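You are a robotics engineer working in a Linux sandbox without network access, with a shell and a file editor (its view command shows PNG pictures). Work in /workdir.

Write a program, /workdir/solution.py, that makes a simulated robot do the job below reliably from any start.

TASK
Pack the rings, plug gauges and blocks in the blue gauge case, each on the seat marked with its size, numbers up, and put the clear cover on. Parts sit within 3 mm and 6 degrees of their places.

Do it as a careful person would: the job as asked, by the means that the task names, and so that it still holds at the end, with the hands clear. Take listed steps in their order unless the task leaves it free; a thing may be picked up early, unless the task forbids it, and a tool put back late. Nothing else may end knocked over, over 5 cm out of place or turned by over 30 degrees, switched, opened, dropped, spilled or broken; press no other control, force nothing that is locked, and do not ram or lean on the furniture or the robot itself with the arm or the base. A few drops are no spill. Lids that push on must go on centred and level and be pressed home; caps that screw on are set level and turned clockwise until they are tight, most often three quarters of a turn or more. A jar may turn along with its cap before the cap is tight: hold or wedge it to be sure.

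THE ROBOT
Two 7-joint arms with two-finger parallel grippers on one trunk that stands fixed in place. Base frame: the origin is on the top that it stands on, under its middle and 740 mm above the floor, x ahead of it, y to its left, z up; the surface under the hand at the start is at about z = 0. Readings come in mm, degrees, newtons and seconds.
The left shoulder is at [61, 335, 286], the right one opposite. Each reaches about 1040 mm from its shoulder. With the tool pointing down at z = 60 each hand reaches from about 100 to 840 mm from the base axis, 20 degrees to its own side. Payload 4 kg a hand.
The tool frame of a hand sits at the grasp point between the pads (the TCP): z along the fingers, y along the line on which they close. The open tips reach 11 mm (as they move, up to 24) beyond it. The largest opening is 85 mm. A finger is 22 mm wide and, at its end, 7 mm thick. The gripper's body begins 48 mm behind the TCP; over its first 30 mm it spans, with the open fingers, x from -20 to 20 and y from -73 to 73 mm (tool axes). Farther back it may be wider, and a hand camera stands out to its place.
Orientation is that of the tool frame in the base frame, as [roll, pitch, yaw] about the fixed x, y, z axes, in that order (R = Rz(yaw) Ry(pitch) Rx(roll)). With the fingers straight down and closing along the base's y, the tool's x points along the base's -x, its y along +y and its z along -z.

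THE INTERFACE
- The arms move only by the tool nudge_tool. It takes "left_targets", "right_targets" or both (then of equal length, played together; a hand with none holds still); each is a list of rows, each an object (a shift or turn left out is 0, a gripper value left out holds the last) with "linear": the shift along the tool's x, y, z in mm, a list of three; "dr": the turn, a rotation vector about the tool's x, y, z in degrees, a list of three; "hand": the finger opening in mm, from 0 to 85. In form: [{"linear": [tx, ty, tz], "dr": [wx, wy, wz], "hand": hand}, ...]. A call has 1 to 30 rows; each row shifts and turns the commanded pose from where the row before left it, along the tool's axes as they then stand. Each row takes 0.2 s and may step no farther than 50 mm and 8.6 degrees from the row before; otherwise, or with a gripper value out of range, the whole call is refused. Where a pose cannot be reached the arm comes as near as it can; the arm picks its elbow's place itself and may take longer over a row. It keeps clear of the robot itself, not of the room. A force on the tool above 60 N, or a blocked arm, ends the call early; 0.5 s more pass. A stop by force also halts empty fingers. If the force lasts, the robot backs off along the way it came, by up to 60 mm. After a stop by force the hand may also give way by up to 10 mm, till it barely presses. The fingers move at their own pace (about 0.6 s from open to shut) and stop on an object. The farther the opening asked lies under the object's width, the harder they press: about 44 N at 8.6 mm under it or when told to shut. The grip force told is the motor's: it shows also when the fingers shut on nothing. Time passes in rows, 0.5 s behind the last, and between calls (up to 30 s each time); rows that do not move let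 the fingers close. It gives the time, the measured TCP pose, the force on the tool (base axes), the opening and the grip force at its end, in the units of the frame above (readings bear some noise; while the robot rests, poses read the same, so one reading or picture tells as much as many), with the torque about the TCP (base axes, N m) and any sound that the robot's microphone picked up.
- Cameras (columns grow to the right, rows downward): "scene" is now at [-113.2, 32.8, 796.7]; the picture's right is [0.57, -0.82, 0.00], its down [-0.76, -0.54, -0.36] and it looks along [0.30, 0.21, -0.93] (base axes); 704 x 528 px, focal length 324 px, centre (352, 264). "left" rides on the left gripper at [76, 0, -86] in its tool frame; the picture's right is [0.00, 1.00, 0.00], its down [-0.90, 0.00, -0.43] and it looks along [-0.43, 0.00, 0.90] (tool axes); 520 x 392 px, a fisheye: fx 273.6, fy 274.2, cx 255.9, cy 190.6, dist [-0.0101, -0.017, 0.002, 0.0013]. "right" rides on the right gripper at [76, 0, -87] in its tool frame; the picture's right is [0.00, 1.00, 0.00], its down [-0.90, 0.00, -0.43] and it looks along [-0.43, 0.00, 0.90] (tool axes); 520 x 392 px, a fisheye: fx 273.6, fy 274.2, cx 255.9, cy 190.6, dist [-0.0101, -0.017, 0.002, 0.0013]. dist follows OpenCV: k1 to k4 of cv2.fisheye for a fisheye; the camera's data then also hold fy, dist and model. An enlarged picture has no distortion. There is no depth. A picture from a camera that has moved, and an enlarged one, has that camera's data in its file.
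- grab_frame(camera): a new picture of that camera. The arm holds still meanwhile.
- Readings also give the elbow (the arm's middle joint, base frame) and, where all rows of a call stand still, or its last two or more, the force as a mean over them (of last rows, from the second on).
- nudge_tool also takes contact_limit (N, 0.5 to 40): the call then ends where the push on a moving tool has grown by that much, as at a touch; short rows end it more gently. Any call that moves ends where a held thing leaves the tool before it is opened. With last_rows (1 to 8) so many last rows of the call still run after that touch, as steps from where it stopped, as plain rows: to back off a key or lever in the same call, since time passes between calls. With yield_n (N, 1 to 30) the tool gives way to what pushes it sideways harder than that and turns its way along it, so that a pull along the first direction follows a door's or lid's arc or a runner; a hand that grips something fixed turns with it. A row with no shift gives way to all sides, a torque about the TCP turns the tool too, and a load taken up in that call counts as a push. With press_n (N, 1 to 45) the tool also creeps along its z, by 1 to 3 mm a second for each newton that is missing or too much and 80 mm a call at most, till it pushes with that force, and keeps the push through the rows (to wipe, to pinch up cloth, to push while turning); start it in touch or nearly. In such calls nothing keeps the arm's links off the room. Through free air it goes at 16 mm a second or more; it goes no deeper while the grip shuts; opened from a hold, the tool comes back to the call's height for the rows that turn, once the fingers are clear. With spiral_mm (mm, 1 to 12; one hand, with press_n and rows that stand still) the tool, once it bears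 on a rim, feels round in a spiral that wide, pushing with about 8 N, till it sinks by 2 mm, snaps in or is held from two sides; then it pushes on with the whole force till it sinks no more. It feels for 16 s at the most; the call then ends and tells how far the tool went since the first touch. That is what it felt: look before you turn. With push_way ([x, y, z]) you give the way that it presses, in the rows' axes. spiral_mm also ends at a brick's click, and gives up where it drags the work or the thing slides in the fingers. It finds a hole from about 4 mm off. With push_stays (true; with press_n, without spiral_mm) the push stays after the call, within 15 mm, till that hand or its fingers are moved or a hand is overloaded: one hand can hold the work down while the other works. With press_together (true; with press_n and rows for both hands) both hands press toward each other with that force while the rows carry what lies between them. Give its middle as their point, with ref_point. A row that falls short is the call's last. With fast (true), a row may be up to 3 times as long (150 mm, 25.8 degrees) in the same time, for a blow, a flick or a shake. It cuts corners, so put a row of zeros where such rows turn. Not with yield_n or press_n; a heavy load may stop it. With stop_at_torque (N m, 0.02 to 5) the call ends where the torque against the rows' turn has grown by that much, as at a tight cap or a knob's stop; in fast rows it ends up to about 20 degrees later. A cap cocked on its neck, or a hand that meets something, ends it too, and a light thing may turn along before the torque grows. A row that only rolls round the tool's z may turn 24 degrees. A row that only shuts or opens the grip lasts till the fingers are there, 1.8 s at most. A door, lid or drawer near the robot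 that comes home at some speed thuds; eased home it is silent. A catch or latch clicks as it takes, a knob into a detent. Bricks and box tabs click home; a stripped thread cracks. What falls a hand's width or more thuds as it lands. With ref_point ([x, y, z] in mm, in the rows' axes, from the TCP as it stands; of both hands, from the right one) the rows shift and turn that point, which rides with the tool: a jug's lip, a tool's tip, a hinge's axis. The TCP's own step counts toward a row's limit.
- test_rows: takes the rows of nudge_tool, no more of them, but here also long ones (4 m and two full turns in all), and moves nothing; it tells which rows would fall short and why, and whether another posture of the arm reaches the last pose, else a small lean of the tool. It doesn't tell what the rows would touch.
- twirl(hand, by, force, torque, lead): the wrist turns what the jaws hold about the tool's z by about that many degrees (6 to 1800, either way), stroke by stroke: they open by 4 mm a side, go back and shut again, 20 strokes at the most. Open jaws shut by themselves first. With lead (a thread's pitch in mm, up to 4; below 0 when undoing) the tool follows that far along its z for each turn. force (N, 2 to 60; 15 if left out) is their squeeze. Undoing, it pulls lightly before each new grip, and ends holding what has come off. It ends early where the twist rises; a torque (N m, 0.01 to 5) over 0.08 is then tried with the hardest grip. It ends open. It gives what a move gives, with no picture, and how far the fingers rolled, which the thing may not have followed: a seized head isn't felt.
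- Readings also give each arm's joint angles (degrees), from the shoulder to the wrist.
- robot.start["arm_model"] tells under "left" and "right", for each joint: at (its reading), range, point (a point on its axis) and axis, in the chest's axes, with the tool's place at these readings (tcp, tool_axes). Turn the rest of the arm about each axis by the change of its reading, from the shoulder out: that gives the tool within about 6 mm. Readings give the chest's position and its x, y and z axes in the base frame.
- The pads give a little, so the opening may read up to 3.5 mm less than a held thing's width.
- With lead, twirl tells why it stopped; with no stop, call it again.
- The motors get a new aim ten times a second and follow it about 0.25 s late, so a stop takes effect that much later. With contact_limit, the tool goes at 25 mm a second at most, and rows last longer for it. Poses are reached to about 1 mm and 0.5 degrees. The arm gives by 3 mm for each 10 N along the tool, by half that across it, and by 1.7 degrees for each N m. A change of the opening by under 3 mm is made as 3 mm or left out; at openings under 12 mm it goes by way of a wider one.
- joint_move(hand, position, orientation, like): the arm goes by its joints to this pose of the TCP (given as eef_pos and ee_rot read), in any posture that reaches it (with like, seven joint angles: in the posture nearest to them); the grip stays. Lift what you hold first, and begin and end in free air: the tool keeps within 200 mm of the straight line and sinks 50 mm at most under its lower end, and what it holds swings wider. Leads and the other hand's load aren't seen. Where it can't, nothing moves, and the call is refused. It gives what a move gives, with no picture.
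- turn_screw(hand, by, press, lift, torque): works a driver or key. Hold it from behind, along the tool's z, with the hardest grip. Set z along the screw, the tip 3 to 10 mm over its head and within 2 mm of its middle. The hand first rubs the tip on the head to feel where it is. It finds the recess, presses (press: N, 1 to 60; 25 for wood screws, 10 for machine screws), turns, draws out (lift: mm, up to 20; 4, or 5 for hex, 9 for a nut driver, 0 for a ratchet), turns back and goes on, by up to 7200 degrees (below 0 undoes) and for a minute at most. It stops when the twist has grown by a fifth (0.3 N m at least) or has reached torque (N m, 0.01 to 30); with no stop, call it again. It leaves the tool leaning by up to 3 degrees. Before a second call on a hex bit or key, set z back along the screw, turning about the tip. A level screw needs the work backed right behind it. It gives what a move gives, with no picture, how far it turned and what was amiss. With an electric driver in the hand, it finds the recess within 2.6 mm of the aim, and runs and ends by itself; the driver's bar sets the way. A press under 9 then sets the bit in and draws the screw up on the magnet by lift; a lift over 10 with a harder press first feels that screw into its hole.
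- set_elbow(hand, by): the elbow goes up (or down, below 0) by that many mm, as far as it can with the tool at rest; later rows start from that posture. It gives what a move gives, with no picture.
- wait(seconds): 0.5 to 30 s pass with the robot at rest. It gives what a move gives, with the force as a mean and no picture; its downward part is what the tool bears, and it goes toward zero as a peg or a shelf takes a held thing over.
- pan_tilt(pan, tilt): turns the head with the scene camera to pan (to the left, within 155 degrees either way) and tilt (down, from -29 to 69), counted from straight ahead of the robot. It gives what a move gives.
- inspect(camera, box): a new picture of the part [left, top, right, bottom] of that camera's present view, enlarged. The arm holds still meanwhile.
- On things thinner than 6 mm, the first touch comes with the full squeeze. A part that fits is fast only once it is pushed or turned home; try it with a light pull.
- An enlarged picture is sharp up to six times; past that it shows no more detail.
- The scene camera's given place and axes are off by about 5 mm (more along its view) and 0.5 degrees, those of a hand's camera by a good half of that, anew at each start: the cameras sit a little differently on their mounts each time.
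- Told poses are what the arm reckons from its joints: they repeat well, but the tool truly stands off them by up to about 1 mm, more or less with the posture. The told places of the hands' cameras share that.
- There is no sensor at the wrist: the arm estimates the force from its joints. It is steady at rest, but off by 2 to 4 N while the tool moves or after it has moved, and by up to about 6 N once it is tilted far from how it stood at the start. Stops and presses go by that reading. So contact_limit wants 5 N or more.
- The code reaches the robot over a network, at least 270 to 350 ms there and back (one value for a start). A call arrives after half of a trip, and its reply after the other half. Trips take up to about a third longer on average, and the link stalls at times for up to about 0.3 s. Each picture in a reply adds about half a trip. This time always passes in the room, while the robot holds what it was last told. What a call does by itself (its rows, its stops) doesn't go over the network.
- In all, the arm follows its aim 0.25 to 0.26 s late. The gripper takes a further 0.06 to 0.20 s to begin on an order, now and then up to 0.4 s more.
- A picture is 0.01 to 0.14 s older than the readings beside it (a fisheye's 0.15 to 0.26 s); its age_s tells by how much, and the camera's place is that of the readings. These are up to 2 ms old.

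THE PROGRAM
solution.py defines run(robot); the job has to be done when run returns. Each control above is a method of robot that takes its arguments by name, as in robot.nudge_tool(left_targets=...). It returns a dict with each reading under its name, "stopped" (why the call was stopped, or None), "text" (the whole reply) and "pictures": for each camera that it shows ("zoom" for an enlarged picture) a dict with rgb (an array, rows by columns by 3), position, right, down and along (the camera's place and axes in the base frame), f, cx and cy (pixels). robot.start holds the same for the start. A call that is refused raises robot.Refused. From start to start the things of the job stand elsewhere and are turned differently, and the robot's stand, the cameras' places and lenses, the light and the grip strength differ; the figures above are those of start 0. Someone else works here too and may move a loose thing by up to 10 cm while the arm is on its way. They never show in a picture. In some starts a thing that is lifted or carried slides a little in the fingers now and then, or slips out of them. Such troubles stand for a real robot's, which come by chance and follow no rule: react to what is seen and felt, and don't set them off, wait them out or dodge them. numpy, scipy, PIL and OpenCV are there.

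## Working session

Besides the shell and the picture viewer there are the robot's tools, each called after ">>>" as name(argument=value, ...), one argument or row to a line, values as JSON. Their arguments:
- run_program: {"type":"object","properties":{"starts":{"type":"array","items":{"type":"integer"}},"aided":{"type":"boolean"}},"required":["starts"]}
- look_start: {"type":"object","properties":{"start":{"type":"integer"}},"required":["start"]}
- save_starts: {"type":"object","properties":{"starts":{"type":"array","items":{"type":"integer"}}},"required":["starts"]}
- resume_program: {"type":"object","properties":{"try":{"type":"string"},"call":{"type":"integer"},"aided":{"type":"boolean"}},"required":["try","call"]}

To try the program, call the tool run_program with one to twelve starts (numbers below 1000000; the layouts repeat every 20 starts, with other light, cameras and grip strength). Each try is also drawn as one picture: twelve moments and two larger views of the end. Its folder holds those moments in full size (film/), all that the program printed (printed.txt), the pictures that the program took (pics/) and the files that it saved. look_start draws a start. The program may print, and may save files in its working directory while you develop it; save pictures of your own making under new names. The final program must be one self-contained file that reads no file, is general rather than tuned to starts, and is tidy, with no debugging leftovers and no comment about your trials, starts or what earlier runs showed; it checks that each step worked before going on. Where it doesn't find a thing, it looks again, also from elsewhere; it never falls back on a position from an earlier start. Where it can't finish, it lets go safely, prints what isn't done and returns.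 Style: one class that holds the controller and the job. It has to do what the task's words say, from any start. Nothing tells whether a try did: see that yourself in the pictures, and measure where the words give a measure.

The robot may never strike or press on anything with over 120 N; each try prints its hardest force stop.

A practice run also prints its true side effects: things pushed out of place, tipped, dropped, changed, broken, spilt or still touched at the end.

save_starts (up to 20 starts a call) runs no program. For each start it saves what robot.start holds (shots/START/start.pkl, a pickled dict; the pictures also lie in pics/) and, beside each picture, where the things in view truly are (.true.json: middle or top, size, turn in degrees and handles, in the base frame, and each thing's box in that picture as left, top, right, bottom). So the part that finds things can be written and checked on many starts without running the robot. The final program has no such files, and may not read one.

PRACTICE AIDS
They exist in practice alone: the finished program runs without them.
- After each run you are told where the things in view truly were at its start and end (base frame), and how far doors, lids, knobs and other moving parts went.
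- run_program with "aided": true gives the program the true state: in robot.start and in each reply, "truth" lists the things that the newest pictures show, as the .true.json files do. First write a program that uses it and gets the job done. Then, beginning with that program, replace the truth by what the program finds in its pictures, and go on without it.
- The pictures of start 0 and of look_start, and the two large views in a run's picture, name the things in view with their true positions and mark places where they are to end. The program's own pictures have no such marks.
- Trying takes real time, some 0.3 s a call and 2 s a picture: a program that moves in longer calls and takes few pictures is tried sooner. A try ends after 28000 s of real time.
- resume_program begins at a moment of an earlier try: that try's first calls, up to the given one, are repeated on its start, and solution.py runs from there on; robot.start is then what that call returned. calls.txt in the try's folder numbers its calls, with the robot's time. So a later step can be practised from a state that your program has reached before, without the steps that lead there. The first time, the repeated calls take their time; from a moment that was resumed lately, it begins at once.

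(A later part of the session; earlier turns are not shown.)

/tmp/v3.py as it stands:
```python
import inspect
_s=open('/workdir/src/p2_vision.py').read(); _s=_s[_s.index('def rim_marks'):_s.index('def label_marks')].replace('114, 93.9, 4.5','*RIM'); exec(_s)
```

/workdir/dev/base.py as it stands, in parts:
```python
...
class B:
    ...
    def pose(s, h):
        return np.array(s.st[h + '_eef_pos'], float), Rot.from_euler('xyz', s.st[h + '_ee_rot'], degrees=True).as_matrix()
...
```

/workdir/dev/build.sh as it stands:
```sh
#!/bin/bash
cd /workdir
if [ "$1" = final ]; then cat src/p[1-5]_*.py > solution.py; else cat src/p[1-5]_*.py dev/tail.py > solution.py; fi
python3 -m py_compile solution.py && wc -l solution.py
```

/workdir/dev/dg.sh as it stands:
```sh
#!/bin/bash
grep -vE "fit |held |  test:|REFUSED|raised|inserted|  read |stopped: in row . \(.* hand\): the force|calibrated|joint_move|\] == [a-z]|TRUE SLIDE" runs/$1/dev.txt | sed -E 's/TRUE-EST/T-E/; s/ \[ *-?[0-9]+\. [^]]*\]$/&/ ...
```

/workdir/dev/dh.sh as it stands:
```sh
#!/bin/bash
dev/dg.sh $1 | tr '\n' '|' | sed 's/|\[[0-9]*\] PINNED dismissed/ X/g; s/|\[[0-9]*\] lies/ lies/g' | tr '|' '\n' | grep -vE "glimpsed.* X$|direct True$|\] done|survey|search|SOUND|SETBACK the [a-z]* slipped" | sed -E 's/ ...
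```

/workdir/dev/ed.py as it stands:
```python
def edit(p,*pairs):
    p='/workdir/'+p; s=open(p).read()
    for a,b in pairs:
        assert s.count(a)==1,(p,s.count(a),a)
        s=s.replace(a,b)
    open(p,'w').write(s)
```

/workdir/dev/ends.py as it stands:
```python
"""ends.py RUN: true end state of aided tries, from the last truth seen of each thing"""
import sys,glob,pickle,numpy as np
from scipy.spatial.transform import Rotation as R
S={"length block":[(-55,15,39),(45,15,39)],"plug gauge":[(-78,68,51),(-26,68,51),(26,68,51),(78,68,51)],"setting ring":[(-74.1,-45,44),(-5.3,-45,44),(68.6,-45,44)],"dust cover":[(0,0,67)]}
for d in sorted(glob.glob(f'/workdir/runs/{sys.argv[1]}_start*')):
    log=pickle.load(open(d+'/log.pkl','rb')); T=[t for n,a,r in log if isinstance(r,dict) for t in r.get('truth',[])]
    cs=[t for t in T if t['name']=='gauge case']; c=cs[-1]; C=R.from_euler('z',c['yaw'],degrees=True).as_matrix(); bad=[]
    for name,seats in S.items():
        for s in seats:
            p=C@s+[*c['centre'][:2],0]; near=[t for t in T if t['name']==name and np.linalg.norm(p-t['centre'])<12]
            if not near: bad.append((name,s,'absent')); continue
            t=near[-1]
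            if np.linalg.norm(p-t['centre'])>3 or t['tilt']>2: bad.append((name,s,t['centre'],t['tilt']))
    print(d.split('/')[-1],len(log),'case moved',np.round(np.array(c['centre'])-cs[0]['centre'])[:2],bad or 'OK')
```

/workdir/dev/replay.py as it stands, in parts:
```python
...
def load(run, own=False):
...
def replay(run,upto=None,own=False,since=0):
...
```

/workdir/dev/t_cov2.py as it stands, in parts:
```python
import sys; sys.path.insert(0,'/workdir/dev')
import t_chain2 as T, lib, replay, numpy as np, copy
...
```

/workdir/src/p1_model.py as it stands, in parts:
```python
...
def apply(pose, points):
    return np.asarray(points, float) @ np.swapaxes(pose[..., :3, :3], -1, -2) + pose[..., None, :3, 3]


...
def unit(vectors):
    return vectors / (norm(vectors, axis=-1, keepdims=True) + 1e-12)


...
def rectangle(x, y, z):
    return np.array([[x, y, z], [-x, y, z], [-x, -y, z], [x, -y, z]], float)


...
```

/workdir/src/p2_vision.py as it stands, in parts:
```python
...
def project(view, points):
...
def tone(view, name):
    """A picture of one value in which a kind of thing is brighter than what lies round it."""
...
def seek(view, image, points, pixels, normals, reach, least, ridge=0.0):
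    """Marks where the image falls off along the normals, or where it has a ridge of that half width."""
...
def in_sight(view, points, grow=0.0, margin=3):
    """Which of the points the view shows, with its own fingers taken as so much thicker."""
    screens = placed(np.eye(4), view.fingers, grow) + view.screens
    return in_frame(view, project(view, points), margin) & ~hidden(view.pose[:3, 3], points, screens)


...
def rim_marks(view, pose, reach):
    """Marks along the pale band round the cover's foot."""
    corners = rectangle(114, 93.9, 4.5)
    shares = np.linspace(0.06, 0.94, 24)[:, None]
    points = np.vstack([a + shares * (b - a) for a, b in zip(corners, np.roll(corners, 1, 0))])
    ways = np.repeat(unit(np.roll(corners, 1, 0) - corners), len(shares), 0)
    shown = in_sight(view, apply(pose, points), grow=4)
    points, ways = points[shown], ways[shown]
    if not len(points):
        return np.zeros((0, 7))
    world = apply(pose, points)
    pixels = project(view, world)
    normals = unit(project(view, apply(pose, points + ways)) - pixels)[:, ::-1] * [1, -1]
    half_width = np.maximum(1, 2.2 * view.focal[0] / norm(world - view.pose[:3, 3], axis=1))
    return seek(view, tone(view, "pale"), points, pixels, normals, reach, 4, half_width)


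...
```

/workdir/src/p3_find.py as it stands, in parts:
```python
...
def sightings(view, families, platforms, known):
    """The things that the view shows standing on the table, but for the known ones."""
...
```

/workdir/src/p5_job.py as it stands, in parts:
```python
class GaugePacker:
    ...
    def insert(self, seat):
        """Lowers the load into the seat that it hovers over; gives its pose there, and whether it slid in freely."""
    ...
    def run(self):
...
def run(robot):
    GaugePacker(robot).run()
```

```bash
cd /workdir && export OMP_NUM_THREADS=1 && python3 - <<'EOF'
import sys; sys.path.insert(0,'/workdir/dev'); from ed import edit
edit('src/p2_vision.py',("rectangle(114, 93.9, 4.5)","rectangle(112.2, 91.7, 9)"))
EOF
rm /tmp/chain_c*; cat dev/t_sight.py | head -40; cat dev/t_rescue.py | head -50; grep -h "fit follow cover\|fit take cover" runs/020*/dev.txt | awk '{print $6}' | sort | uniq -c | head -20
```

```text
"""collect views given to take_stock in a run (cache), then test the current sightings on them"""
import sys,os; from replay import *
import numpy as np
def cache(run):
    f=f'/tmp/views_{run}.pkl'
    if os.path.exists(f): return pickle.load(open(f,'rb'))
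    os.chdir('/tmp'); G,r,log=load(run,True); out=[]; ts=G['GaugePacker'].take_stock
    import copy
    def take(self,view):
        v=copy.copy(view); v.tones={}; v.rgb=v.rgb.astype(np.float16)
        k=r.i
        tr=log[k][2].get('truth') if not isinstance(log[k][2],str) else None
        out.append((k,v,copy.deepcopy([t for t in self.things]),tr,bool(self.mounts))); ts(self,view)
    G['GaugePacker'].take_stock=take
    try: G['Dev'](r).run()
    except (End,ValueError): pass
    pickle.dump(out,open(f,'wb')); return out
if __name__=='__main__':
    from lib import *
    import lib
    imgs=[]; n=0; good=[]
    for run in sys.argv[1].split(','):
      allv=cache(run); everything=[t for _,_,_,tr,_ in allv for t in truth_things(tr or [])]
      for k,v,things,tr,cal in allv[:int(sys.argv[2])]:
        v.rgb=v.rgb.astype(np.float32); v.lookalikes=getattr(v,"lookalikes",[])
        g=GaugePacker.__new__(GaugePacker); g.things=things; g.mounts={'x':1} if cal else {}; g.unseen=np.zeros((0,3))
        found=[]; s0=lib.sightings
        def spy(*a): r=s0(*a); found.extend(r); return r
        lib.sightings=spy; g.take_stock(v); lib.sightings=s0
        for f in found:
            c=[t for t in everything if t.kind==f.kind and norm(t.pose[:3,3]-f.pose[:3,3])<20 and lean(f.pose)<5 and (f.kind not in('ring','block') or f.size==t.size)]
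            if c: good.append((f.kind,f.score,f.seen)); continue
            print(run,k,f.kind,f.size,np.round(f.pose[:3,3]),f'lean {lean(f.pose):.0f} s{f.score:.2f} n{f.seen} px{pixel_size(v,f.pose[:3,3]):.1f}')
            s=max(60,np.ptp(silhouette(v,f),axis=0).max()*2); imgs.append(show(vars(lib),v,f,200/s,s))
    for kind in PATCH_AREA:
        sc=[s for k,s,n in good if k==kind]
        if sc: print(kind,len(sc),np.round(np.percentile(sc,[0,10,25,50]),2))
    if imgs: sheet(imgs[:24],cols=8,size=200)
import sys; from samples import *; from lib import *
class Fake:
    Refused=ValueError
    def __init__(s,n): s.start=pickle.load(open(f'/workdir/shots/{n}/start.pkl','rb'))
    def test_rows(s,**k): return {'text':'every row is in reach'}
rng=np.random.default_rng(0)
for s in samples(sys.argv[1]):
    if not s['views'] or s['kind'] not in sys.argv[2].split(','): continue
    kind=s['kind']
    things=[t for t in s['things'] if not hasattr(t,'junk')]
    for t in things: t.state='packed' if t.packed else 'loose'; t.doubt=min(t.doubt,2)
    g=GaugePacker(Fake(0)); g.things=things; g.mounts={h:np.eye(4) for h in HANDS}
    f=f"/tmp/odd_{s['id']}.pkl"
    try: t=pickle.load(open(f,'rb'))
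    except OSError:
        for v in s['views']: v.rgb=v.rgb.astype(np.float32)
        true=np.array(s['true']['centre']); near=np.r_[true[:2]+rng.normal(0,8,2),25 if kind!='cover' else 100]
        m=triangulate(s['views'][::2],kind,things,near)
        views=[g.view_for(Record(kind=kind),v) for v in s['views'][::2]]
        t=however_it_lies(views,kind,{'plug':(None,20),'ring':(20,25,30),'block':(40,55),'cover':(None,)}[kind],[m],[TABLE]+shapes(things,0))
        if abs(bottom_of(t))<3: t.pose[2,3]-=bottom_of(t)
        if kind in('ring','block'): t.pose=min(turnovers(t),key=lambda p:abs(lean(p)-s['true']['tilt']))
        t.doubt=1.5; pickle.dump(t,open(f,'wb'))
    g.things.append(t); out=[]; t0=time.time(); head=f"{s['id']} {kind}{s['size']} s{t.score:.2f} lean {lean(t.pose):.0f}/{s['true']['tilt']} z{bottom_of(t):.0f}"
    for _ in range(4):
        p=g.plan(t)
        if p is None: out.append('NONE'); break
        out.append(f"{p.hand[0]} {180-lean(p.pose@p.grip.pose):.0f}>{180-lean(p.goal@p.grip.pose):.0f} w{p.grip.width}+{p.opening-p.grip.width} g{p.grip.cost:.1f} c{p.cost:.1f} ->{'seat' if p.direct else round(lean(p.goal))}")
        t.pose=p.goal; t.state='loose' if lean(p.goal)<1 else 'measured'
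        if p.direct or lean(p.goal)<1: break
    print(head,'|',' | '.join(out),f'{time.time()-t0:.0f}s',flush=True)
      1 s0.01
      1 s0.13
      2 s0.69
      1 s0.70
      1 s0.71
      3 s0.73
      5 s0.74
      5 s0.75
      3 s0.76
      5 s0.77
      2 s0.78
      3 s0.79
      5 s0.80
      5 s0.81
     10 s0.82
      6 s0.83
     15 s0.84
     13 s0.85
     13 s0.86
     17 s0.87
```

```bash
cd /workdir/dev && export OMP_NUM_THREADS=1 && cat > /tmp/v6.py <<'EOF'
import sys,os,copy; sys.path.insert(0,'/workdir/dev')
import lib,replay,glob,numpy as np
exec(open('/tmp/v3.py').read().replace('114, 93.9, 4.5','112.2, 91.7, 9'),vars(lib))
res={}
for d in sorted(glob.glob(f'/workdir/runs/{sys.argv[1]}_*')):
    os.chdir('/tmp'); G,r,log=replay.load(os.path.basename(d),True); r.upto=13; views=[]; ts=G['GaugePacker'].take_stock
    def take(self,v): views.append(v); ts(self,v)
    G['GaugePacker'].take_stock=take
    try: G['Dev'](r).run()
    except (replay.End,ValueError): pass
    line=d[-2:]
    for rim in [(112.9,92.9,4.5),(112.2,91.7,9),(112.6,92.3,6.5)]:
        lib.RIM=rim; line+=' | '+' '.join(f'{t.score:.2f}n{t.seen}' for v in views for t in lib.sightings(v,[("ring","cover")],[],[]) if t.kind=='cover')
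    print(line,flush=True)
EOF
(python3 /tmp/v6.py 018 > /tmp/o1.txt &); python3 /tmp/v6.py 020; sleep 8; cat /tmp/o1.txt
```

```text
52 | 0.78n184 | 0.69n184 | 0.76n184
53 | 0.85n183 | 0.61n184 | 0.79n184
54 | 0.89n114 | 0.81n116 | 0.90n115
55 | 0.81n178 | 0.76n178 | 0.80n178
56 | 0.87n182 | 0.85n181 | 0.87n182
57 | 0.73n186 |  | 0.67n186
58 | 0.89n186 | 0.80n186 | 0.87n186
59 | 0.76n119 | 0.60n117 | 0.78n118
60 | 0.83n176 | 0.72n176 | 0.79n176
61 | 0.80n133 | 0.64n133 | 0.78n133
62 | 0.75n154 |  | 0.67n154
63 | 0.84n186 | 0.76n186 | 0.81n186
40 | 0.79n176 | 0.69n176 | 0.74n176
41 | 0.81n144 | 0.67n144 | 0.77n144
42 | 0.77n153 |  | 0.69n153
43 | 0.75n186 | 0.73n186 | 0.74n186
44 | 0.75n186 | 0.69n126 0.66n186 | 0.70n124 0.73n186
45 | 0.79n186 | 0.77n186 | 0.80n186
46 | 0.76n145 | 0.66n145 | 0.73n145
47 | 0.76n130 |  | 0.71n130
48 |  |  | 
49 | 0.84n173 |  | 0.71n173
50 | 0.84n148 0.83n182 | 0.67n154 0.75n182 | 0.77n152 0.82n182
51 | 0.76n181 |  | 0.71n181
```

```bash
cd /workdir/dev && export OMP_NUM_THREADS=1 && cat > /tmp/v3.py <<'EOF'
def rim_marks(view, pose, reach):
    """Marks along the pale band round the cover's foot: on its top, or lower where its outside shows too."""
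    corners = rectangle(112.2, 91.7, 9)
    shares = np.linspace(0.06, 0.94, 24)[:, None]
    points = np.vstack([a + shares * (b - a) for a, b in zip(corners, np.roll(corners, 1, 0))])
    ways = np.repeat(unit(np.roll(corners, 1, 0) - corners), len(shares), 0)
    outward = np.cross([0, 0, 1], ways)
    outside = ((apply(inv(pose), [view.pose[:3, 3]]) - points) * outward).sum(1) > 0
    if RIM[2]=='all' and outside.any(): outside[:]=True
    points += outside[:, None] * (RIM[0]*outward - [0, 0, RIM[1]])
    shown = in_sight(view, apply(pose, points), grow=4)
    points, ways = points[shown], ways[shown]
    if not len(points):
        return np.zeros((0, 7))
    world = apply(pose, points)
    pixels = project(view, world)
    normals = unit(project(view, apply(pose, points + ways)) - pixels)[:, ::-1] * [1, -1]
    half_width = np.maximum(1, 2.2 * view.focal[0] / norm(world - view.pose[:3, 3], axis=1))
    return seek(view, tone(view, "pale"), points, pixels, normals, reach, 4, half_width)
EOF
python3 -c "
from lib import *
c=rectangle(112.2,91.7,9); w=unit(np.roll(c,1,0)-c); print(c+np.roll(c,1,0),np.cross([0,0,1],w))"
sed -i "s/for rim in .*/for rim in [(1,4.5,'side'),(1,4.5,'all'),(2,5,'side')]:/" /tmp/v6.py; (python3 /tmp/v6.py 018 > /tmp/o1.txt &); python3 /tmp/v6.py 020; sleep 8; cat /tmp/o1.txt
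```

```text
[[ 224.4    0.    18. ]
 [   0.   183.4   18. ]
 [-224.4    0.    18. ]
 [   0.  -183.4   18. ]] [[ 1.  0. -0.]
 [ 0.  1.  0.]
 [-1.  0.  0.]
 [ 0. -1.  0.]]
52 | 0.64n184 | 0.78n184 | 0.60n184
53 | 0.79n181 | 0.85n183 | 0.78n181
54 | 0.90n116 | 0.90n114 | 0.95n115
55 | 0.72n178 | 0.81n178 | 0.64n178
56 | 0.88n181 | 0.87n182 | 0.86n181
57 | 0.77n186 | 0.74n186 | 0.81n186
58 | 0.76n186 | 0.87n186 | 0.73n186
59 | 0.59n119 | 0.76n118 | 0.63n119
60 | 0.70n177 | 0.83n177 | 0.65n177
61 | 0.77n133 | 0.80n133 | 0.82n133
62 |  | 0.74n154 | 0.55n155
63 | 0.73n186 | 0.83n186 | 0.68n186
40 | 0.64n176 | 0.79n176 | 0.59n176
41 | 0.75n147 | 0.81n144 | 0.78n147
42 |  | 0.73n153 | 0.59n154
43 | 0.70n186 | 0.75n186 | 0.65n186
44 | 0.67n126 0.74n186 | 0.69n125 0.76n186 | 0.66n128 0.77n186
45 | 0.85n186 | 0.79n186 | 0.84n186
46 |  | 0.72n145 | 
47 | 0.67n130 | 0.75n130 | 0.71n130
48 |  |  | 
49 | 0.64n173 | 0.83n173 | 0.69n174
50 | 0.74n182 | 0.82n151 0.82n182 | 0.64n157 0.72n182
51 |  | 0.77n182 | 0.82n180
```

```bash
cd /workdir && export OMP_NUM_THREADS=1 && python3 - <<'EOF'
import sys; sys.path.insert(0,'/workdir/dev'); from ed import edit
edit('src/p2_vision.py',('''    """Marks along the pale band round the cover's foot."""
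    corners = rectangle(112.2, 91.7, 9)
''','''    """Marks along the pale band round the cover's foot: from overhead its top shows, from elsewhere its side."""
    overhead = norm((view.pose - pose)[:2, 3]) < 160
    corners = rectangle(112.2, 91.7, 9) if overhead else rectangle(113, 93, 4.5)
'''))
EOF
cd dev; python3 t_chain2.py 018,019,020 | head -4; cd ..; dev/build.sh
```

```text
block  62 take [ 0.07 -0.05] part [-0.01  0.1   0.13] seat [-0.11  0.11] ERR [ 0.1  -0.01] sd [0.48 0.34] case [ 0.15 -0.11]
plug   127 take [0.11 0.11] part [-0.2   0.23 -0.16] seat [0.03 0.27] ERR [-0.23 -0.04] sd [0.51 0.39] case [-0.09 -0.02]
ring   96 take [0.41 0.07] part [ 0.27  0.09 -0.22] seat [0.09 0.09] ERR [ 0.18 -0.  ] sd [0.46 0.34] case [ 0.04 -0.1 ]
cover  41 take [-0.23  0.01] part [-0.04  0.01  0.06] seat [-0.06  0.01] ERR [0.02 0.  ] sd [0.43 0.37] case [-0.12 -0.01]
2132 solution.py
```

```bash
cd /workdir && for s in 52 54 55 59 63; do echo "--- $s"; dev/dh.sh 020_start$s | grep -v "cover does not\|case has been" | head -16; done; python3 dev/ends.py 020
```

```text
--- 52
[39] recovered bl40!(229,-103)
[39] == PIN block 40 suspect [ 229. -103. 20.] lies s0.99 n270 lean 0 bottom -0.5
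[51] number True lean 0
[51] PINNED block 40 measured s0.99 n270 [ 229. -103. 0.] T-E [0.2, -1.4, -0.0] tilt 0 (est 0.0) dyaw -0.5
[228] recovered ri25!(-63,174)
[228] == PIN ring 25 suspect [-63. 174. 8.] lies s0.87 n270 lean 0 bottom 0.9
[246] number True lean 0
[246] PINNED ring 25 measured s0.87 n270 [-63. 174. 0.] T-E [-0.9, -1.6, -0.0] tilt 0 (est 0.0)
[345] stopped: in row 10 (left hand): the force on the tool changed by as muc [234.7 249.7 125.7]
[361] stopped: in row 10 (left hand): the force on the tool changed by as muc [233.9 250.3 125.5]
[369] stopped: in row 10 (left hand): the force on the tool changed by as muc [234.9 249.5 125.5]
[379] recovered
[387] ASIDE loose [520. 40. 0.] T-E [1.0, -2.0, 0.0] tilt 0 (est 0.0) dyaw 0.0
[419] recovered
[427] ASIDE loose [500. 0. 0.] T-E [1.0, -2.0, 0.0] tilt 0 (est 0.0) dyaw 0.0
[439] SETBACK the cover has moved
--- 54
[143] recovered pl17!(433,-213)
[143] == PIN plug 17 suspect [ 433. -213. 51.] lies s0.13 n270 lean 90 bottom 111.2 X
[152] == PIN plug 17 glimpsed [ 435. -129. 51.] lies s0.80 n270 lean 90 bottom 0.8
[161] PINNED plug None measured s0.80 n270 [ 430. -171. 9.] T-E [0.8, 1.0, 0.5] tilt 90 (est 90.0)
[168] lined up plug None left tilt 45>45 w17 to 0 cost 7.1 direct False
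[183] ASIDE loose [ 500. -120. 0.] T-E [1.0, 0.0, 0.0] tilt 0 (est 0.0)
[344] recovered co!(179,-555)
[344] == PIN cover None suspect [ 179. -555. 91.] lies s0.79 n558 lean 0 bottom 2.9
[354] PINNED cover None measured s0.79 n558 [ 179. -555. 0.] T-E [0.2, 0.4, -0.0] tilt 0 (est 0.0) dyaw 0.3
[379] stopped: in row 10 (right hand): the force on the tool changed by as mu [ 265.6 -246.9 121.6]
[387] stopped: in row 10 (right hand): the force on the tool changed by as mu [ 265.6 -247.1 121.8]
[404] stopped: in row 10 (right hand): the force on the tool changed by as mu [ 266.3 -247.4 121.6]
[414] recovered
[422] ASIDE loose [ 560. -200. 0.] T-E [-1.0, 0.0, 0.0] tilt 0 (est 0.0) dyaw 0.0
[462] stopped: in row 10 (right hand): the force on the tool changed by as mu [ 264.9 -249.3 128.4]
[470] stopped: in row 10 (right hand): the force on the tool changed by as mu [ 266.3 -249.6 128.5]
--- 55
[71] PUSHED
[73] == PIN block 55 suspect [319. 194. 49.] lies s0.94 n270 lean 0 bottom 28.6
[85] number True lean 0
[85] PINNED block 55 packed s0.94 n270 [320. 194. 29.] T-E [0.3, 1.0, 0.4] tilt 0 (est 0.0) dyaw -0.5
[152] recovered pl17!(343,-257)
[152] == PIN plug 17 suspect [ 343. -257. 51.] lies s0.79 n270 lean 90 bottom 0.7
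[161] PINNED plug None measured s0.79 n270 [ 341. -256. 8.] T-E [0.4, 1.5, 0.5] tilt 90 (est 90.0)
[180] lined up plug None right tilt 45>45 w17 to 0 cost 5.4 direct False
[194] ASIDE loose [520. -40. 0.] T-E [-2.0, 8.0, 0.0] tilt 0 (est 0.0)
[288] recovered ri25!(105,-49)
[288] == PIN ring 25 suspect [105. -49. 8.] lies s0.97 n270 lean 0 bottom 0.2
[301] number True lean 0
[301] PINNED ring 25 measured s0.97 n270 [105. -49. 0.] T-E [0.8, 0.2, -0.0] tilt 0 (est 0.0)
[411] recovered
[419] ASIDE loose [ 460. -160. 0.] T-E [1.0, 0.0, 0.0] tilt 0 (est 0.0) dyaw 0.0
[452] stopped: in row 10 (left hand): the force on the tool changed by as muc [334.9 150.7 119.8]
--- 59
[82] recovered bl55!(422,-177)
[302] recovered co!(392,-415)
[302] == PIN cover None suspect [ 392. -415. 91.] lies s0.76 n270 lean 8 bottom -1.3
[311] PINNED cover None measured s0.76 n270 [ 403. -450. 19.] T-E [-0.1, 0.3, -0.3] tilt 9 (est 8.2) dyaw -0.3
[318] lined up cover None right tilt 8>0 w18 to 0 cost 0.1 direct False
[332] ASIDE loose [220. 100. 0.] T-E [1.0, 0.0, 0.0] tilt 0 (est 0.0) dyaw -1.0
[356] stopped: in row 10 (right hand): the force on the tool changed by as mu [ 315.5 -199.3 119.9]
[380] stopped: in row 10 (right hand): the force on the tool changed by as mu [ 315. -199.4 119.4]
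[392] recovered
[400] ASIDE loose [220. 100. 0.] T-E [0.0, 1.0, 0.0] tilt 0 (est 0.0) dyaw 0.0
[418] recovered co!(225,106)
[418] == PIN cover None suspect [225. 106. 91.] lies s0.83 n558 lean 0 bottom 2.6
[427] PINNED cover None measured s0.83 n558 [225. 106. 0.] T-E [0.2, -0.3, -0.0] tilt 0 (est 0.0) dyaw -0.2
[451] stopped: in row 10 (right hand): the force on the tool changed by as mu [ 314.9 -199.1 120. ]
[459] stopped: in row 10 (right hand): the force on the tool changed by as mu [ 315.6 -198.9 119.7]
[467] stopped: in row 10 (right hand): the force on the tool changed by as mu [ 314.2 -199.5 119.7]
--- 63
[240] recovered ri30!(512,36)
[240] == PIN ring 30 suspect [512. 36. 8.] lies s0.92 n270 lean 0 bottom 0.5
[252] number True lean 0
[252] PINNED ring 30 measured s0.92 n270 [513. 36. 0.] T-E [-0.6, -0.0, -0.0] tilt 0 (est 0.0)
[311] stopped: in row 10 (left hand): the force on the tool changed by as muc [336.7 250.9 120.5]
[320] stopped: in row 10 (left hand): the force on the tool changed by as muc [335.9 251.7 125.8]
[345] stopped: in row 10 (left hand): the force on the tool changed by as muc [336.4 251.2 125.6]
[347] recovered
[355] ASIDE loose [460. -60. 0.] T-E [0.0, 0.0, 0.0] tilt 0 (est 0.0) dyaw 0.0
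[384] end; real 775s cpu 27s
020_start52 560 case moved [0. 0.] OK
020_start53 485 case moved [0. 0.] OK
020_start54 546 case moved [0. 0.] OK
020_start55 978 case moved [ 0. -1.] OK
020_start56 445 case moved [0. 0.] OK
020_start57 301 case moved [0. 0.] OK
020_start58 1067 case moved [0. 0.] OK
020_start59 625 case moved [0. 0.] OK
020_start60 1209 case moved [ 2. -1.] OK
020_start61 1204 case moved [0. 0.] OK
020_start62 1230 case moved [0. 0.] OK
020_start63 385 case moved [0. 0.] OK
```

>>> run_program(
  starts=[64,65,66,67,68,69,70,71,72,74,75,80],
  aided=true,
)

```text
start 64: the program ran to its end; ended at 667 s after 454 calls; force stops 0; side effects: none; picture: runs/021_start64/film.png
truly, at the start (base frame, mm): setting ring middle [508.0, -183.0, 8.0], turned -36.0 degrees; setting ring middle [153.0, 136.0, 8.0], turned -90.0 degrees; setting ring middle [618.0, -87.0, 8.0], turned -114.0 degrees; plug gauge middle [244.0, 108.0, 31.0], turned -114.0 degrees; plug gauge middle [222.0, -9.0, 31.0], turned 97.0 degrees; plug gauge middle [80.0, 21.0, 31.0], turned -33.0 degrees; plug gauge middle [89.0, -22.0, 31.0], turned -83.0 degrees; length block middle [250.0, 204.0, 10.0], turned 163.0 degrees; length block middle [415.0, 279.0, 10.0], turned -21.0 degrees; dust cover middle [341.0, -560.0, 51.0], turned 109.0 degrees; plug gauge stand middle [420.0, 65.0, 11.0], turned -90.0 degrees; gauge case middle [315.0, -200.0, 24.0], turned -90.0 degrees
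truly, at the end (base frame, mm): setting ring middle [270.0, -126.0, 44.0], turned -69.0 degrees; setting ring middle [270.0, -195.0, 44.0], turned -51.0 degrees; setting ring middle [270.0, -269.0, 44.0], turned -174.0 degrees; plug gauge middle [383.0, -122.0, 51.0], turned -114.0 degrees; plug gauge middle [383.0, -174.0, 51.0], turned 111.0 degrees; plug gauge middle [383.0, -226.0, 51.0], turned 9.0 degrees; plug gauge middle [383.0, -278.0, 51.0], turned 22.0 degrees; length block middle [330.0, -145.0, 39.0], turned 90.0 degrees; length block middle [330.0, -245.0, 39.0], turned -90.0 degrees; dust cover middle [315.0, -200.0, 67.0], turned 90.0 degrees
Trying again: the ring slipped out of the fingers.
Trying again: the ring slipped out of the fingers.
Trying again: the ring slipped out of the fingers.
Trying again: the ring slipped out of the fingers.
Trying again: the ring slipped out of the fingers.
All gauges are packed and the cover is on.

start 65: the program ran to its end; ended at 414 s after 296 calls; force stops 0; side effects: none; picture: runs/021_start65/film.png
truly, at the start (base frame, mm): setting ring middle [144.0, -122.0, 8.0], turned -140.0 degrees; setting ring middle [314.0, -167.0, 8.0], turned 51.0 degrees; setting ring middle [421.0, -100.0, 8.0], turned 164.0 degrees; plug gauge middle [67.0, -128.0, 31.0], turned -96.0 degrees; plug gauge middle [306.0, -227.0, 31.0], turned -92.0 degrees; plug gauge middle [144.0, -21.0, 31.0], turned -41.0 degrees; plug gauge middle [468.0, -215.0, 31.0], turned 155.0 degrees; length block middle [377.0, -8.0, 10.0], turned -52.0 degrees; length block middle [457.0, 35.0, 10.0], turned -105.0 degrees; dust cover middle [323.0, 518.0, 51.0], turned 74.0 degrees; gauge case middle [335.0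, 200.0, 24.0], turned 90.0 degrees; plug gauge stand middle [230.0, -65.0, 11.0], turned 90.0 degrees
truly, at the end (base frame, mm): setting ring middle [380.0, 126.0, 44.0], turned -170.0 degrees; setting ring middle [380.0, 195.0, 44.0], turned 127.0 degrees; setting ring middle [380.0, 269.0, 44.0], turned -166.0 degrees; plug gauge middle [267.0, 122.0, 51.0], turned -95.0 degrees; plug gauge middle [267.0, 174.0, 51.0], turned -47.0 degrees; plug gauge middle [267.0, 226.0, 51.0], turned 4.0 degrees; plug gauge middle [267.0, 278.0, 51.0], turned -100.0 degrees; length block middle [320.0, 145.0, 39.0], turned -90.0 degrees; length block middle [320.0, 245.0, 39.0], turned -90.0 degrees; dust cover middle [335.0, 200.0, 67.0], turned 90.0 degrees; drill middle [197.0, -833.0, 56.0], turned 90.0 degrees
All gauges are packed and the cover is on.

start 66: the program ran to its end; ended at 399 s after 301 calls; force stops 0; side effects: none; picture: runs/021_start66/film.png
truly, at the start (base frame, mm): setting ring middle [13.0, -118.0, 8.0], turned -137.0 degrees; setting ring middle [271.0, -141.0, 8.0], turned 64.0 degrees; setting ring middle [351.0, -21.0, 8.0], turned 76.0 degrees; plug gauge middle [249.0, -42.0, 31.0], turned -135.0 degrees; plug gauge middle [557.0, -37.0, 31.0], turned 62.0 degrees; plug gauge middle [501.0, 107.0, 31.0], turned -103.0 degrees; plug gauge middle [278.0, 44.0, 31.0], turned 35.0 degrees; length block middle [349.0, -130.0, 10.0], turned -53.0 degrees; length block middle [107.0, 210.0, 10.0], turned 63.0 degrees; dust cover middle [324.0, 509.0, 51.0], turned -129.0 degrees; plug gauge stand middle [180.0, -65.0, 11.0], turned 90.0 degrees; gauge case middle [285.0, 200.0, 24.0], turned 90.0 degrees
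truly, at the end (base frame, mm): setting ring middle [330.0, 126.0, 44.0], turned -77.0 degrees; setting ring middle [330.0, 195.0, 44.0], turned 108.0 degrees; setting ring middle [330.0, 269.0, 44.0], turned 91.0 degrees; plug gauge middle [217.0, 122.0, 51.0], turned -135.0 degrees; plug gauge middle [217.0, 174.0, 51.0], turned 91.0 degrees; plug gauge middle [217.0, 226.0, 51.0], turned -73.0 degrees; plug gauge middle [217.0, 278.0, 51.0], turned 19.0 degrees; length block middle [270.0, 145.0, 39.0], turned -90.0 degrees; length block middle [270.0, 245.0, 39.0], turned 90.0 degrees; dust cover middle [285.0, 199.0, 67.0], turned 90.0 degrees; drill middle [147.0, -833.0, 56.0], turned 90.0 degrees
Trying again: the block has moved.
All gauges are packed and the cover is on.

start 67: the program ran to its end; ended at 409 s after 286 calls; force stops 0; side effects: none; picture: runs/021_start67/film.png
truly, at the start (base frame, mm): setting ring middle [475.0, 231.0, 8.0], turned 168.0 degrees; setting ring middle [324.0, 102.0, 8.0], turned -9.0 degrees; setting ring middle [287.0, 15.0, 8.0], turned 12.0 degrees; plug gauge middle [201.0, 54.0, 31.0], turned -104.0 degrees; plug gauge middle [476.0, -8.0, 31.0], turned 173.0 degrees; plug gauge middle [377.0, 0.0, 31.0], turned 37.0 degrees; plug gauge middle [543.0, 41.0, 31.0], turned -86.0 degrees; length block middle [177.0, -19.0, 10.0], turned -164.0 degrees; length block middle [607.0, 189.0, 10.0], turned 134.0 degrees; dust cover middle [311.0, -464.0, 51.0], turned 168.0 degrees; gauge case middle [315.0, -200.0, 24.0], turned -90.0 degrees; plug gauge stand middle [420.0, 65.0, 11.0], turned -90.0 degrees
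truly, at the end (base frame, mm): setting ring middle [270.0, -126.0, 44.0], turned 123.0 degrees; setting ring middle [270.0, -195.0, 44.0], turned -10.0 degrees; setting ring middle [270.0, -269.0, 44.0], turned 27.0 degrees; plug gauge middle [383.0, -122.0, 51.0], turned -88.0 degrees; plug gauge middle [383.0, -174.0, 51.0], turned 143.0 degrees; plug gauge middle [383.0, -226.0, 51.0], turned -23.0 degrees; plug gauge middle [383.0, -278.0, 51.0], turned -160.0 degrees; length block middle [330.0, -145.0, 39.0], turned 91.0 degrees; length block middle [330.0, -245.0, 39.0], turned 90.0 degrees; dust cover middle [316.0, -200.0, 67.0], turned -90.0 degrees; collet board middle [345.0, 905.0, 12.0], turned -90.0 degrees
All gauges are packed and the cover is on.

start 68: the program ran to its end; ended at 439 s after 319 calls; force stops 0; side effects: none; picture: runs/021_start68/film.png
truly, at the start (base frame, mm): setting ring middle [346.0, -5.0, 8.0], turned 164.0 degrees; setting ring middle [551.0, 248.0, 8.0], turned -54.0 degrees; setting ring middle [321.0, 116.0, 8.0], turned 162.0 degrees; plug gauge middle [254.0, -51.0, 31.0], turned 169.0 degrees; plug gauge middle [462.0, 72.0, 31.0], turned -24.0 degrees; plug gauge middle [521.0, 30.0, 31.0], turned -37.0 degrees; plug gauge middle [452.0, 211.0, 31.0], turned -1.0 degrees; length block middle [287.0, -117.0, 10.0], turned -50.0 degrees; length block middle [196.0, -172.0, 10.0], turned 17.0 degrees; dust cover middle [148.0, 548.0, 51.0], turned -170.0 degrees; gauge case middle [285.0, 300.0, 24.0], turned 90.0 degrees; plug gauge stand middle [180.0, 35.0, 11.0], turned 90.0 degrees
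truly, at the end (base frame, mm): setting ring middle [330.0, 226.0, 44.0], turned 179.0 degrees; setting ring middle [330.0, 295.0, 44.0], turned -69.0 degrees; setting ring middle [330.0, 369.0, 44.0], turned -153.0 degrees; plug gauge middle [217.0, 222.0, 51.0], turned -160.0 degrees; plug gauge middle [217.0, 274.0, 51.0], turned -53.0 degrees; plug gauge middle [217.0, 326.0, 51.0], turned -127.0 degrees; plug gauge middle [217.0, 378.0, 51.0], turned 0.0 degrees; length block middle [270.0, 245.0, 39.0], turned -90.0 degrees; length block middle [270.0, 345.0, 39.0], turned 90.0 degrees; dust cover middle [286.0, 302.0, 67.0], turned 90.0 degrees; deburring brush middle [350.0, -835.0, 31.0], turned 90.0 degrees; drill middle [147.0, -733.0, 56.0], turned 90.0 degrees; collet board middle [255.0, -805.0, 12.0], turned 90.0 degrees; gauge case middle [285.0, 300.0, 24.0], turned 90.0 degrees; end mill middle [147.0, -805.0, 50.0], turned 90.0 degrees
Trying again: the cover does not sit in its seat.
All gauges are packed and the cover is on.

start 69: the program ran to its end; ended at 424 s after 311 calls; force stops 0; side effects: none; picture: runs/021_start69/film.png
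truly, at the start (base frame, mm): setting ring middle [119.0, -37.0, 8.0], turned 61.0 degrees; setting ring middle [493.0, -62.0, 8.0], turned 4.0 degrees; setting ring middle [539.0, 53.0, 8.0], turned 89.0 degrees; plug gauge middle [309.0, -173.0, 31.0], turned 171.0 degrees; plug gauge middle [257.0, -241.0, 31.0], turned -12.0 degrees; plug gauge middle [340.0, -129.0, 31.0], turned -144.0 degrees; plug gauge middle [440.0, -140.0, 31.0], turned -5.0 degrees; length block middle [392.0, -88.0, 10.0], turned 106.0 degrees; length block middle [118.0, 80.0, 10.0], turned -114.0 degrees; dust cover middle [434.0, 486.0, 51.0], turned 160.0 degrees; gauge case middle [335.0, 200.0, 24.0], turned 90.0 degrees; plug gauge stand middle [230.0, -65.0, 11.0], turned 90.0 degrees
truly, at the end (base frame, mm): setting ring middle [380.0, 126.0, 44.0], turned 91.0 degrees; setting ring middle [380.0, 195.0, 44.0], turned 79.0 degrees; setting ring middle [380.0, 269.0, 44.0], turned 74.0 degrees; plug gauge middle [267.0, 122.0, 51.0], turned -158.0 degrees; plug gauge middle [267.0, 174.0, 51.0], turned 18.0 degrees; plug gauge middle [267.0, 226.0, 51.0], turned -69.0 degrees; plug gauge middle [267.0, 278.0, 51.0], turned 40.0 degrees; length block middle [321.0, 145.0, 39.0], turned 90.0 degrees; length block middle [320.0, 245.0, 39.0], turned -90.0 degrees; dust cover middle [336.0, 199.0, 67.0], turned 90.0 degrees; drill middle [197.0, -833.0, 56.0], turned 90.0 degrees
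Trying again: the cover has moved.
All gauges are packed and the cover is on.

start 70: the program ran to its end; ended at 423 s after 305 calls; force stops 0; side effects: none; picture: runs/021_start70/film.png
truly, at the start (base frame, mm): setting ring middle [597.0, 140.0, 8.0], turned 96.0 degrees; setting ring middle [501.0, 119.0, 8.0], turned 109.0 degrees; setting ring middle [153.0, 21.0, 8.0], turned -120.0 degrees; plug gauge middle [446.0, -48.0, 31.0], turned -54.0 degrees; plug gauge middle [316.0, -266.0, 31.0], turned 169.0 degrees; plug gauge middle [184.0, 281.0, 31.0], turned 121.0 degrees; plug gauge middle [246.0, 144.0, 31.0], turned -146.0 degrees; length block middle [358.0, 278.0, 10.0], turned 103.0 degrees; length block middle [254.0, 205.0, 10.0], turned -62.0 degrees; dust cover middle [407.0, -441.0, 51.0], turned 151.0 degrees; gauge case middle [315.0, -100.0, 24.0], turned -90.0 degrees; plug gauge stand middle [420.0, 165.0, 11.0], turned -90.0 degrees
truly, at the end (base frame, mm): setting ring middle [270.0, -26.0, 44.0], turned 153.0 degrees; setting ring middle [270.0, -95.0, 44.0], turned 78.0 degrees; setting ring middle [270.0, -169.0, 44.0], turned -150.0 degrees; plug gauge middle [383.0, -22.0, 51.0], turned -39.0 degrees; plug gauge middle [383.0, -74.0, 51.0], turned -132.0 degrees; plug gauge middle [383.0, -126.0, 51.0], turned 31.0 degrees; plug gauge middle [383.0, -178.0, 51.0], turned -177.0 degrees; length block middle [330.0, -45.0, 39.0], turned 90.0 degrees; length block middle [330.0, -145.0, 39.0], turned -90.0 degrees; dust cover middle [315.0, -100.0, 67.0], turned -90.0 degrees; drill middle [453.0, 933.0, 56.0], turned -90.0 degrees
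Trying again: the cover slipped out of the fingers.
All gauges are packed and the cover is on.

start 71: the program ran to its end; ended at 431 s after 326 calls; force stops 0; side effects: none; picture: runs/021_start71/film.png
truly, at the start (base frame, mm): setting ring middle [288.0, -7.0, 8.0], turned -40.0 degrees; setting ring middle [329.0, 289.0, 8.0], turned -114.0 degrees; setting ring middle [96.0, 185.0, 8.0], turned 103.0 degrees; plug gauge middle [301.0, 81.0, 31.0], turned -95.0 degrees; plug gauge middle [613.0, -68.0, 31.0], turned 17.0 degrees; plug gauge middle [221.0, 113.0, 31.0], turned 176.0 degrees; plug gauge middle [421.0, 202.0, 31.0], turned -69.0 degrees; length block middle [176.0, 159.0, 10.0], turned 119.0 degrees; length block middle [556.0, 124.0, 10.0], turned -80.0 degrees; dust cover middle [419.0, -479.0, 51.0], turned 20.0 degrees; gauge case middle [315.0, -200.0, 24.0], turned -90.0 degrees; plug gauge stand middle [420.0, 65.0, 11.0], turned -90.0 degrees
truly, at the end (base frame, mm): setting ring middle [270.0, -126.0, 44.0], turned -74.0 degrees; setting ring middle [270.0, -195.0, 44.0], turned -24.0 degrees; setting ring middle [270.0, -269.0, 44.0], turned 75.0 degrees; plug gauge middle [383.0, -122.0, 51.0], turned -115.0 degrees; plug gauge middle [383.0, -174.0, 51.0], turned 17.0 degrees; plug gauge middle [383.0, -226.0, 51.0], turned 116.0 degrees; plug gauge middle [383.0, -278.0, 51.0], turned -114.0 degrees; length block middle [330.0, -145.0, 39.0], turned 90.0 degrees; length block middle [330.0, -245.0, 39.0], turned 90.0 degrees; dust cover middle [315.0, -200.0, 67.0], turned 90.0 degrees; drill middle [453.0, 833.0, 56.0], turned -90.0 degrees; end mill middle [453.0, 905.0, 50.0], turned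 -90.0 degrees
Trying again: the block slipped out of the fingers.
Trying again: the ring has moved.
Trying again: the ring slipped out of the fingers.
All gauges are packed and the cover is on.

start 72: the program ran to its end; ended at 604 s after 421 calls; force stops 0; side effects: none; picture: runs/021_start72/film.png
truly, at the start (base frame, mm): setting ring middle [303.0, -108.0, 8.0], turned 15.0 degrees; setting ring middle [-36.0, 189.0, 8.0], turned -31.0 degrees; setting ring middle [279.0, -10.0, 8.0], turned -105.0 degrees; plug gauge middle [0.0, 288.0, 31.0], turned 164.0 degrees; plug gauge middle [291.0, -169.0, 31.0], turned -77.0 degrees; plug gauge middle [-67.0, 105.0, 31.0], turned 108.0 degrees; plug gauge middle [267.0, 90.0, 31.0], turned 80.0 degrees; length block middle [227.0, -98.0, 10.0], turned 62.0 degrees; length block middle [393.0, -126.0, 10.0], turned 122.0 degrees; dust cover middle [291.0, 542.0, 51.0], turned 23.0 degrees; gauge case middle [235.0, 250.0, 24.0], turned 90.0 degrees; plug gauge stand middle [130.0, -15.0, 11.0], turned 90.0 degrees
truly, at the end (base frame, mm): setting ring middle [280.0, 176.0, 44.0], turned 30.0 degrees; setting ring middle [280.0, 245.0, 44.0], turned 89.0 degrees; setting ring middle [280.0, 319.0, 44.0], turned -30.0 degrees; plug gauge middle [167.0, 172.0, 51.0], turned -133.0 degrees; plug gauge middle [167.0, 224.0, 51.0], turned -138.0 degrees; plug gauge middle [167.0, 276.0, 51.0], turned -72.0 degrees; plug gauge middle [167.0, 328.0, 51.0], turned 125.0 degrees; length block middle [220.0, 195.0, 39.0], turned 90.0 degrees; length block middle [220.0, 296.0, 39.0], turned 90.0 degrees; dust cover middle [235.0, 251.0, 67.0], turned -90.0 degrees; deburring brush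 middle [300.0, -885.0, 31.0], turned 90.0 degrees; drill middle [97.0, -783.0, 56.0], turned 90.0 degrees
Trying again: the plug does not go into its seat.
Trying again: the plug is no longer where it was.
All gauges are packed and the cover is on.

start 74: the program ran to its end; ended at 461 s after 328 calls; force stops 0; side effects: none; picture: runs/021_start74/film.png
truly, at the start (base frame, mm): setting ring middle [155.0, 33.0, 8.0], turned -33.0 degrees; setting ring middle [421.0, -253.0, 8.0], turned 68.0 degrees; setting ring middle [496.0, 10.0, 8.0], turned -175.0 degrees; plug gauge middle [227.0, 37.0, 31.0], turned -72.0 degrees; plug gauge middle [418.0, 154.0, 31.0], turned 77.0 degrees; plug gauge middle [297.0, -32.0, 31.0], turned -17.0 degrees; plug gauge middle [255.0, -90.0, 31.0], turned 92.0 degrees; length block middle [70.0, -74.0, 10.0], turned -64.0 degrees; length block middle [263.0, 210.0, 10.0], turned 175.0 degrees; dust cover middle [186.0, -545.0, 51.0], turned -129.0 degrees; plug gauge stand middle [370.0, 15.0, 11.0], turned -90.0 degrees; gauge case middle [265.0, -250.0, 24.0], turned -90.0 degrees
truly, at the end (base frame, mm): setting ring middle [220.0, -176.0, 44.0], turned -47.0 degrees; setting ring middle [220.0, -245.0, 44.0], turned 53.0 degrees; setting ring middle [220.0, -319.0, 44.0], turned 139.0 degrees; plug gauge middle [333.0, -172.0, 51.0], turned -57.0 degrees; plug gauge middle [333.0, -224.0, 51.0], turned 62.0 degrees; plug gauge middle [333.0, -276.0, 51.0], turned -17.0 degrees; plug gauge middle [333.0, -328.0, 51.0], turned 152.0 degrees; length block middle [280.0, -195.0, 39.0], turned -90.0 degrees; length block middle [280.0, -295.0, 39.0], turned -90.0 degrees; dust cover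 middle [265.0, -252.0, 67.0], turned 90.0 degrees; collet board middle [295.0, 855.0, 12.0], turned -90.0 degrees
Trying again: the cover does not sit in its seat.
All gauges are packed and the cover is on.

start 75: the program ran to its end; ended at 457 s after 331 calls; force stops 0; side effects: none; picture: runs/021_start75/film.png
truly, at the start (base frame, mm): setting ring middle [542.0, -166.0, 8.0], turned 158.0 degrees; setting ring middle [104.0, -43.0, 8.0], turned 109.0 degrees; setting ring middle [113.0, -230.0, 8.0], turned 35.0 degrees; plug gauge middle [280.0, -73.0, 31.0], turned -166.0 degrees; plug gauge middle [457.0, -158.0, 31.0], turned -139.0 degrees; plug gauge middle [358.0, -256.0, 31.0], turned -56.0 degrees; plug gauge middle [465.0, -285.0, 31.0], turned -32.0 degrees; length block middle [360.0, -181.0, 10.0], turned 70.0 degrees; length block middle [516.0, 187.0, 10.0], turned 39.0 degrees; dust cover middle [257.0, 507.0, 51.0], turned -11.0 degrees; gauge case middle [335.0, 150.0, 24.0], turned 90.0 degrees; plug gauge stand middle [230.0, -115.0, 11.0], turned 90.0 degrees
truly, at the end (base frame, mm): setting ring middle [380.0, 76.0, 44.0], turned 127.0 degrees; setting ring middle [380.0, 145.0, 44.0], turned 124.0 degrees; setting ring middle [380.0, 219.0, 44.0], turned 64.0 degrees; plug gauge middle [267.0, 72.0, 51.0], turned -152.0 degrees; plug gauge middle [267.0, 124.0, 51.0], turned -169.0 degrees; plug gauge middle [267.0, 176.0, 51.0], turned 49.0 degrees; plug gauge middle [267.0, 228.0, 51.0], turned -7.0 degrees; length block middle [320.0, 95.0, 39.0], turned 90.0 degrees; length block middle [320.0, 195.0, 39.0], turned 90.0 degrees; dust cover middle [336.0, 149.0, 67.0], turned -90.0 degrees
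Trying again: the plug slipped out of the fingers.
All gauges are packed and the cover is on.

start 80: the program ran to its end; ended at 418 s after 312 calls; force stops 0; side effects: none; picture: runs/021_start80/film.png
truly, at the start (base frame, mm): setting ring middle [290.0, -169.0, 8.0], turned 73.0 degrees; setting ring middle [46.0, 181.0, 8.0], turned 161.0 degrees; setting ring middle [461.0, -103.0, 8.0], turned -1.0 degrees; plug gauge middle [199.0, -199.0, 31.0], turned 138.0 degrees; plug gauge middle [46.0, -76.0, 31.0], turned -19.0 degrees; plug gauge middle [109.0, 158.0, 31.0], turned -50.0 degrees; plug gauge middle [449.0, 170.0, 31.0], turned 165.0 degrees; length block middle [105.0, 28.0, 10.0], turned -43.0 degrees; length block middle [391.0, -162.0, 10.0], turned 174.0 degrees; dust cover middle [248.0, 513.0, 51.0], turned -155.0 degrees; gauge case middle [285.0, 200.0, 24.0], turned 90.0 degrees; plug gauge stand middle [180.0, -65.0, 11.0], turned 90.0 degrees
truly, at the end (base frame, mm): setting ring middle [330.0, 126.0, 44.0], turned 74.0 degrees; setting ring middle [330.0, 195.0, 44.0], turned 72.0 degrees; setting ring middle [330.0, 269.0, 44.0], turned 29.0 degrees; plug gauge middle [217.0, 122.0, 51.0], turned 138.0 degrees; plug gauge middle [217.0, 174.0, 51.0], turned 12.0 degrees; plug gauge middle [217.0, 226.0, 51.0], turned -65.0 degrees; plug gauge middle [217.0, 278.0, 51.0], turned 150.0 degrees; length block middle [270.0, 146.0, 39.0], turned -90.0 degrees; length block middle [270.0, 245.0, 39.0], turned -90.0 degrees; dust cover middle [285.0, 199.0, 67.0], turned 90.0 degrees; drill middle [147.0, -833.0, 56.0], turned 90.0 degrees
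Trying again: the fingers did not close on the block.
All gauges are packed and the cover is on.
```

```bash
cd /workdir; python3 dev/ends.py 021; for s in 64 68 74 72 80; do echo "--- $s"; dev/dh.sh 021_start$s | head -34; done
```

```text
021_start64 455 case moved [0. 0.] OK
021_start65 297 case moved [0. 0.] OK
021_start66 302 case moved [0. 0.] OK
021_start67 287 case moved [0. 0.] OK
021_start68 320 case moved [0. 0.] OK
021_start69 312 case moved [0. 0.] OK
021_start70 306 case moved [0. 0.] OK
021_start71 327 case moved [0. 0.] OK
021_start72 422 case moved [0. 0.] OK
021_start74 329 case moved [0. 0.] OK
021_start75 332 case moved [0. 0.] OK
021_start80 313 case moved [0. 0.] OK
--- 64
[158] PUSHED
[229] recovered ri25!(155,129)
[229] == PIN ring 25 suspect [155. 129. 8.] lies s0.93 n270 lean 0 bottom 0.7
[241] number True lean 0
[241] PINNED ring 25 measured s0.93 n270 [155. 129. 0.] T-E [-0.0, -0.8, -0.0] tilt 0 (est 0.0)
[257] recovered ri25!(162,123)
[257] == PIN ring 25 suspect [162. 123. 8.] lies s0.92 n270 lean 0 bottom 0.7
[270] number True lean 0
[270] PINNED ring 25 measured s0.92 n270 [162. 123. 0.] T-E [0.0, -1.0, -0.0] tilt 0 (est 0.0)
[288] recovered ri25!(215,-36)
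[307] recovered ri25!(203,3)
[307] == PIN ring 25 suspect [203. 3. 8.] lies s0.94 n270 lean 0 bottom 0.5
[320] number True lean 0
[320] PINNED ring 25 measured s0.94 n270 [203. 3. 0.] T-E [-0.1, -1.0, -0.0] tilt 0 (est 0.0)
[363] recovered ri20!(451,-160)
[449] stopped: in row 10 (right hand): the force on the tool changed by as mu [ 315.4 -199.1 119.6]
[454] end; real 986s cpu 54s
--- 68
[305] SETBACK the cover does not sit in its seat
[307] recovered co!(285,300,16)
[307] == PIN cover None suspect [285. 300. 107.] lies s0.75 n270 lean 0 bottom 16.4
[317] PINNED cover None packed s0.75 n270 [286. 302. 16.] T-E [0.3, -0.0, -0.4] tilt 0 (est 0.0) dyaw -0.4
[319] end; real 672s cpu 36s
--- 74
[173] PUSHED
[315] SETBACK the cover does not sit in its seat
[317] recovered co!(265,-250,16)
[317] == PIN cover None suspect [ 265. -250. 107.] lies s0.75 n270 lean 0 bottom 16.1
[326] PINNED cover None packed s0.75 n270 [ 264. -252. 16.] T-E [1.3, 0.2, -0.1] tilt 0 (est 0.0) dyaw 0.1
[328] end; real 722s cpu 31s
--- 72
[76] PUSHED
[78] == PIN block 55 suspect [220. 294. 49.] lies s0.98 n270 lean 0 bottom 29.4
[90] number True lean 0
[90] PINNED block 55 packed s0.98 n270 [220. 295. 29.] T-E [0.1, 0.9, -0.4] tilt 0 (est 0.0) dyaw -0.4
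[145] SETBACK the plug does not go into its seat
[146] recovered
[154] ASIDE loose [420. 0. 0.] T-E [23.0, 10.0, -22.0] tilt 90 (est 0.0)
[219] SETBACK the plug is no longer where it was
[223] recovered
[223] == PIN plug 12 glimpsed [461. -6. 51.] lies s0.80 n270 lean 90 bottom 1.0
[233] PINNED plug None measured s0.80 n270 [414. -2. 9.] T-E [0.4, 0.9, 0.5] tilt 90 (est 90.0)
[241] lined up plug None left tilt 30>60 w17 to 0 cost 6.5 direct False
[255] ASIDE loose [ 440. -120. 0.] T-E [0.0, 1.0, 0.0] tilt 0 (est 0.0)
[416] stopped: in row 10 (left hand): the force on the tool changed by as muc [235.1 248.4 122. ]
[421] end; real 891s cpu 51s
--- 80
[49] SETBACK the fingers did not close on the block
[52] recovered bl40!(107,29)
[312] end; real 662s cpu 30s
```

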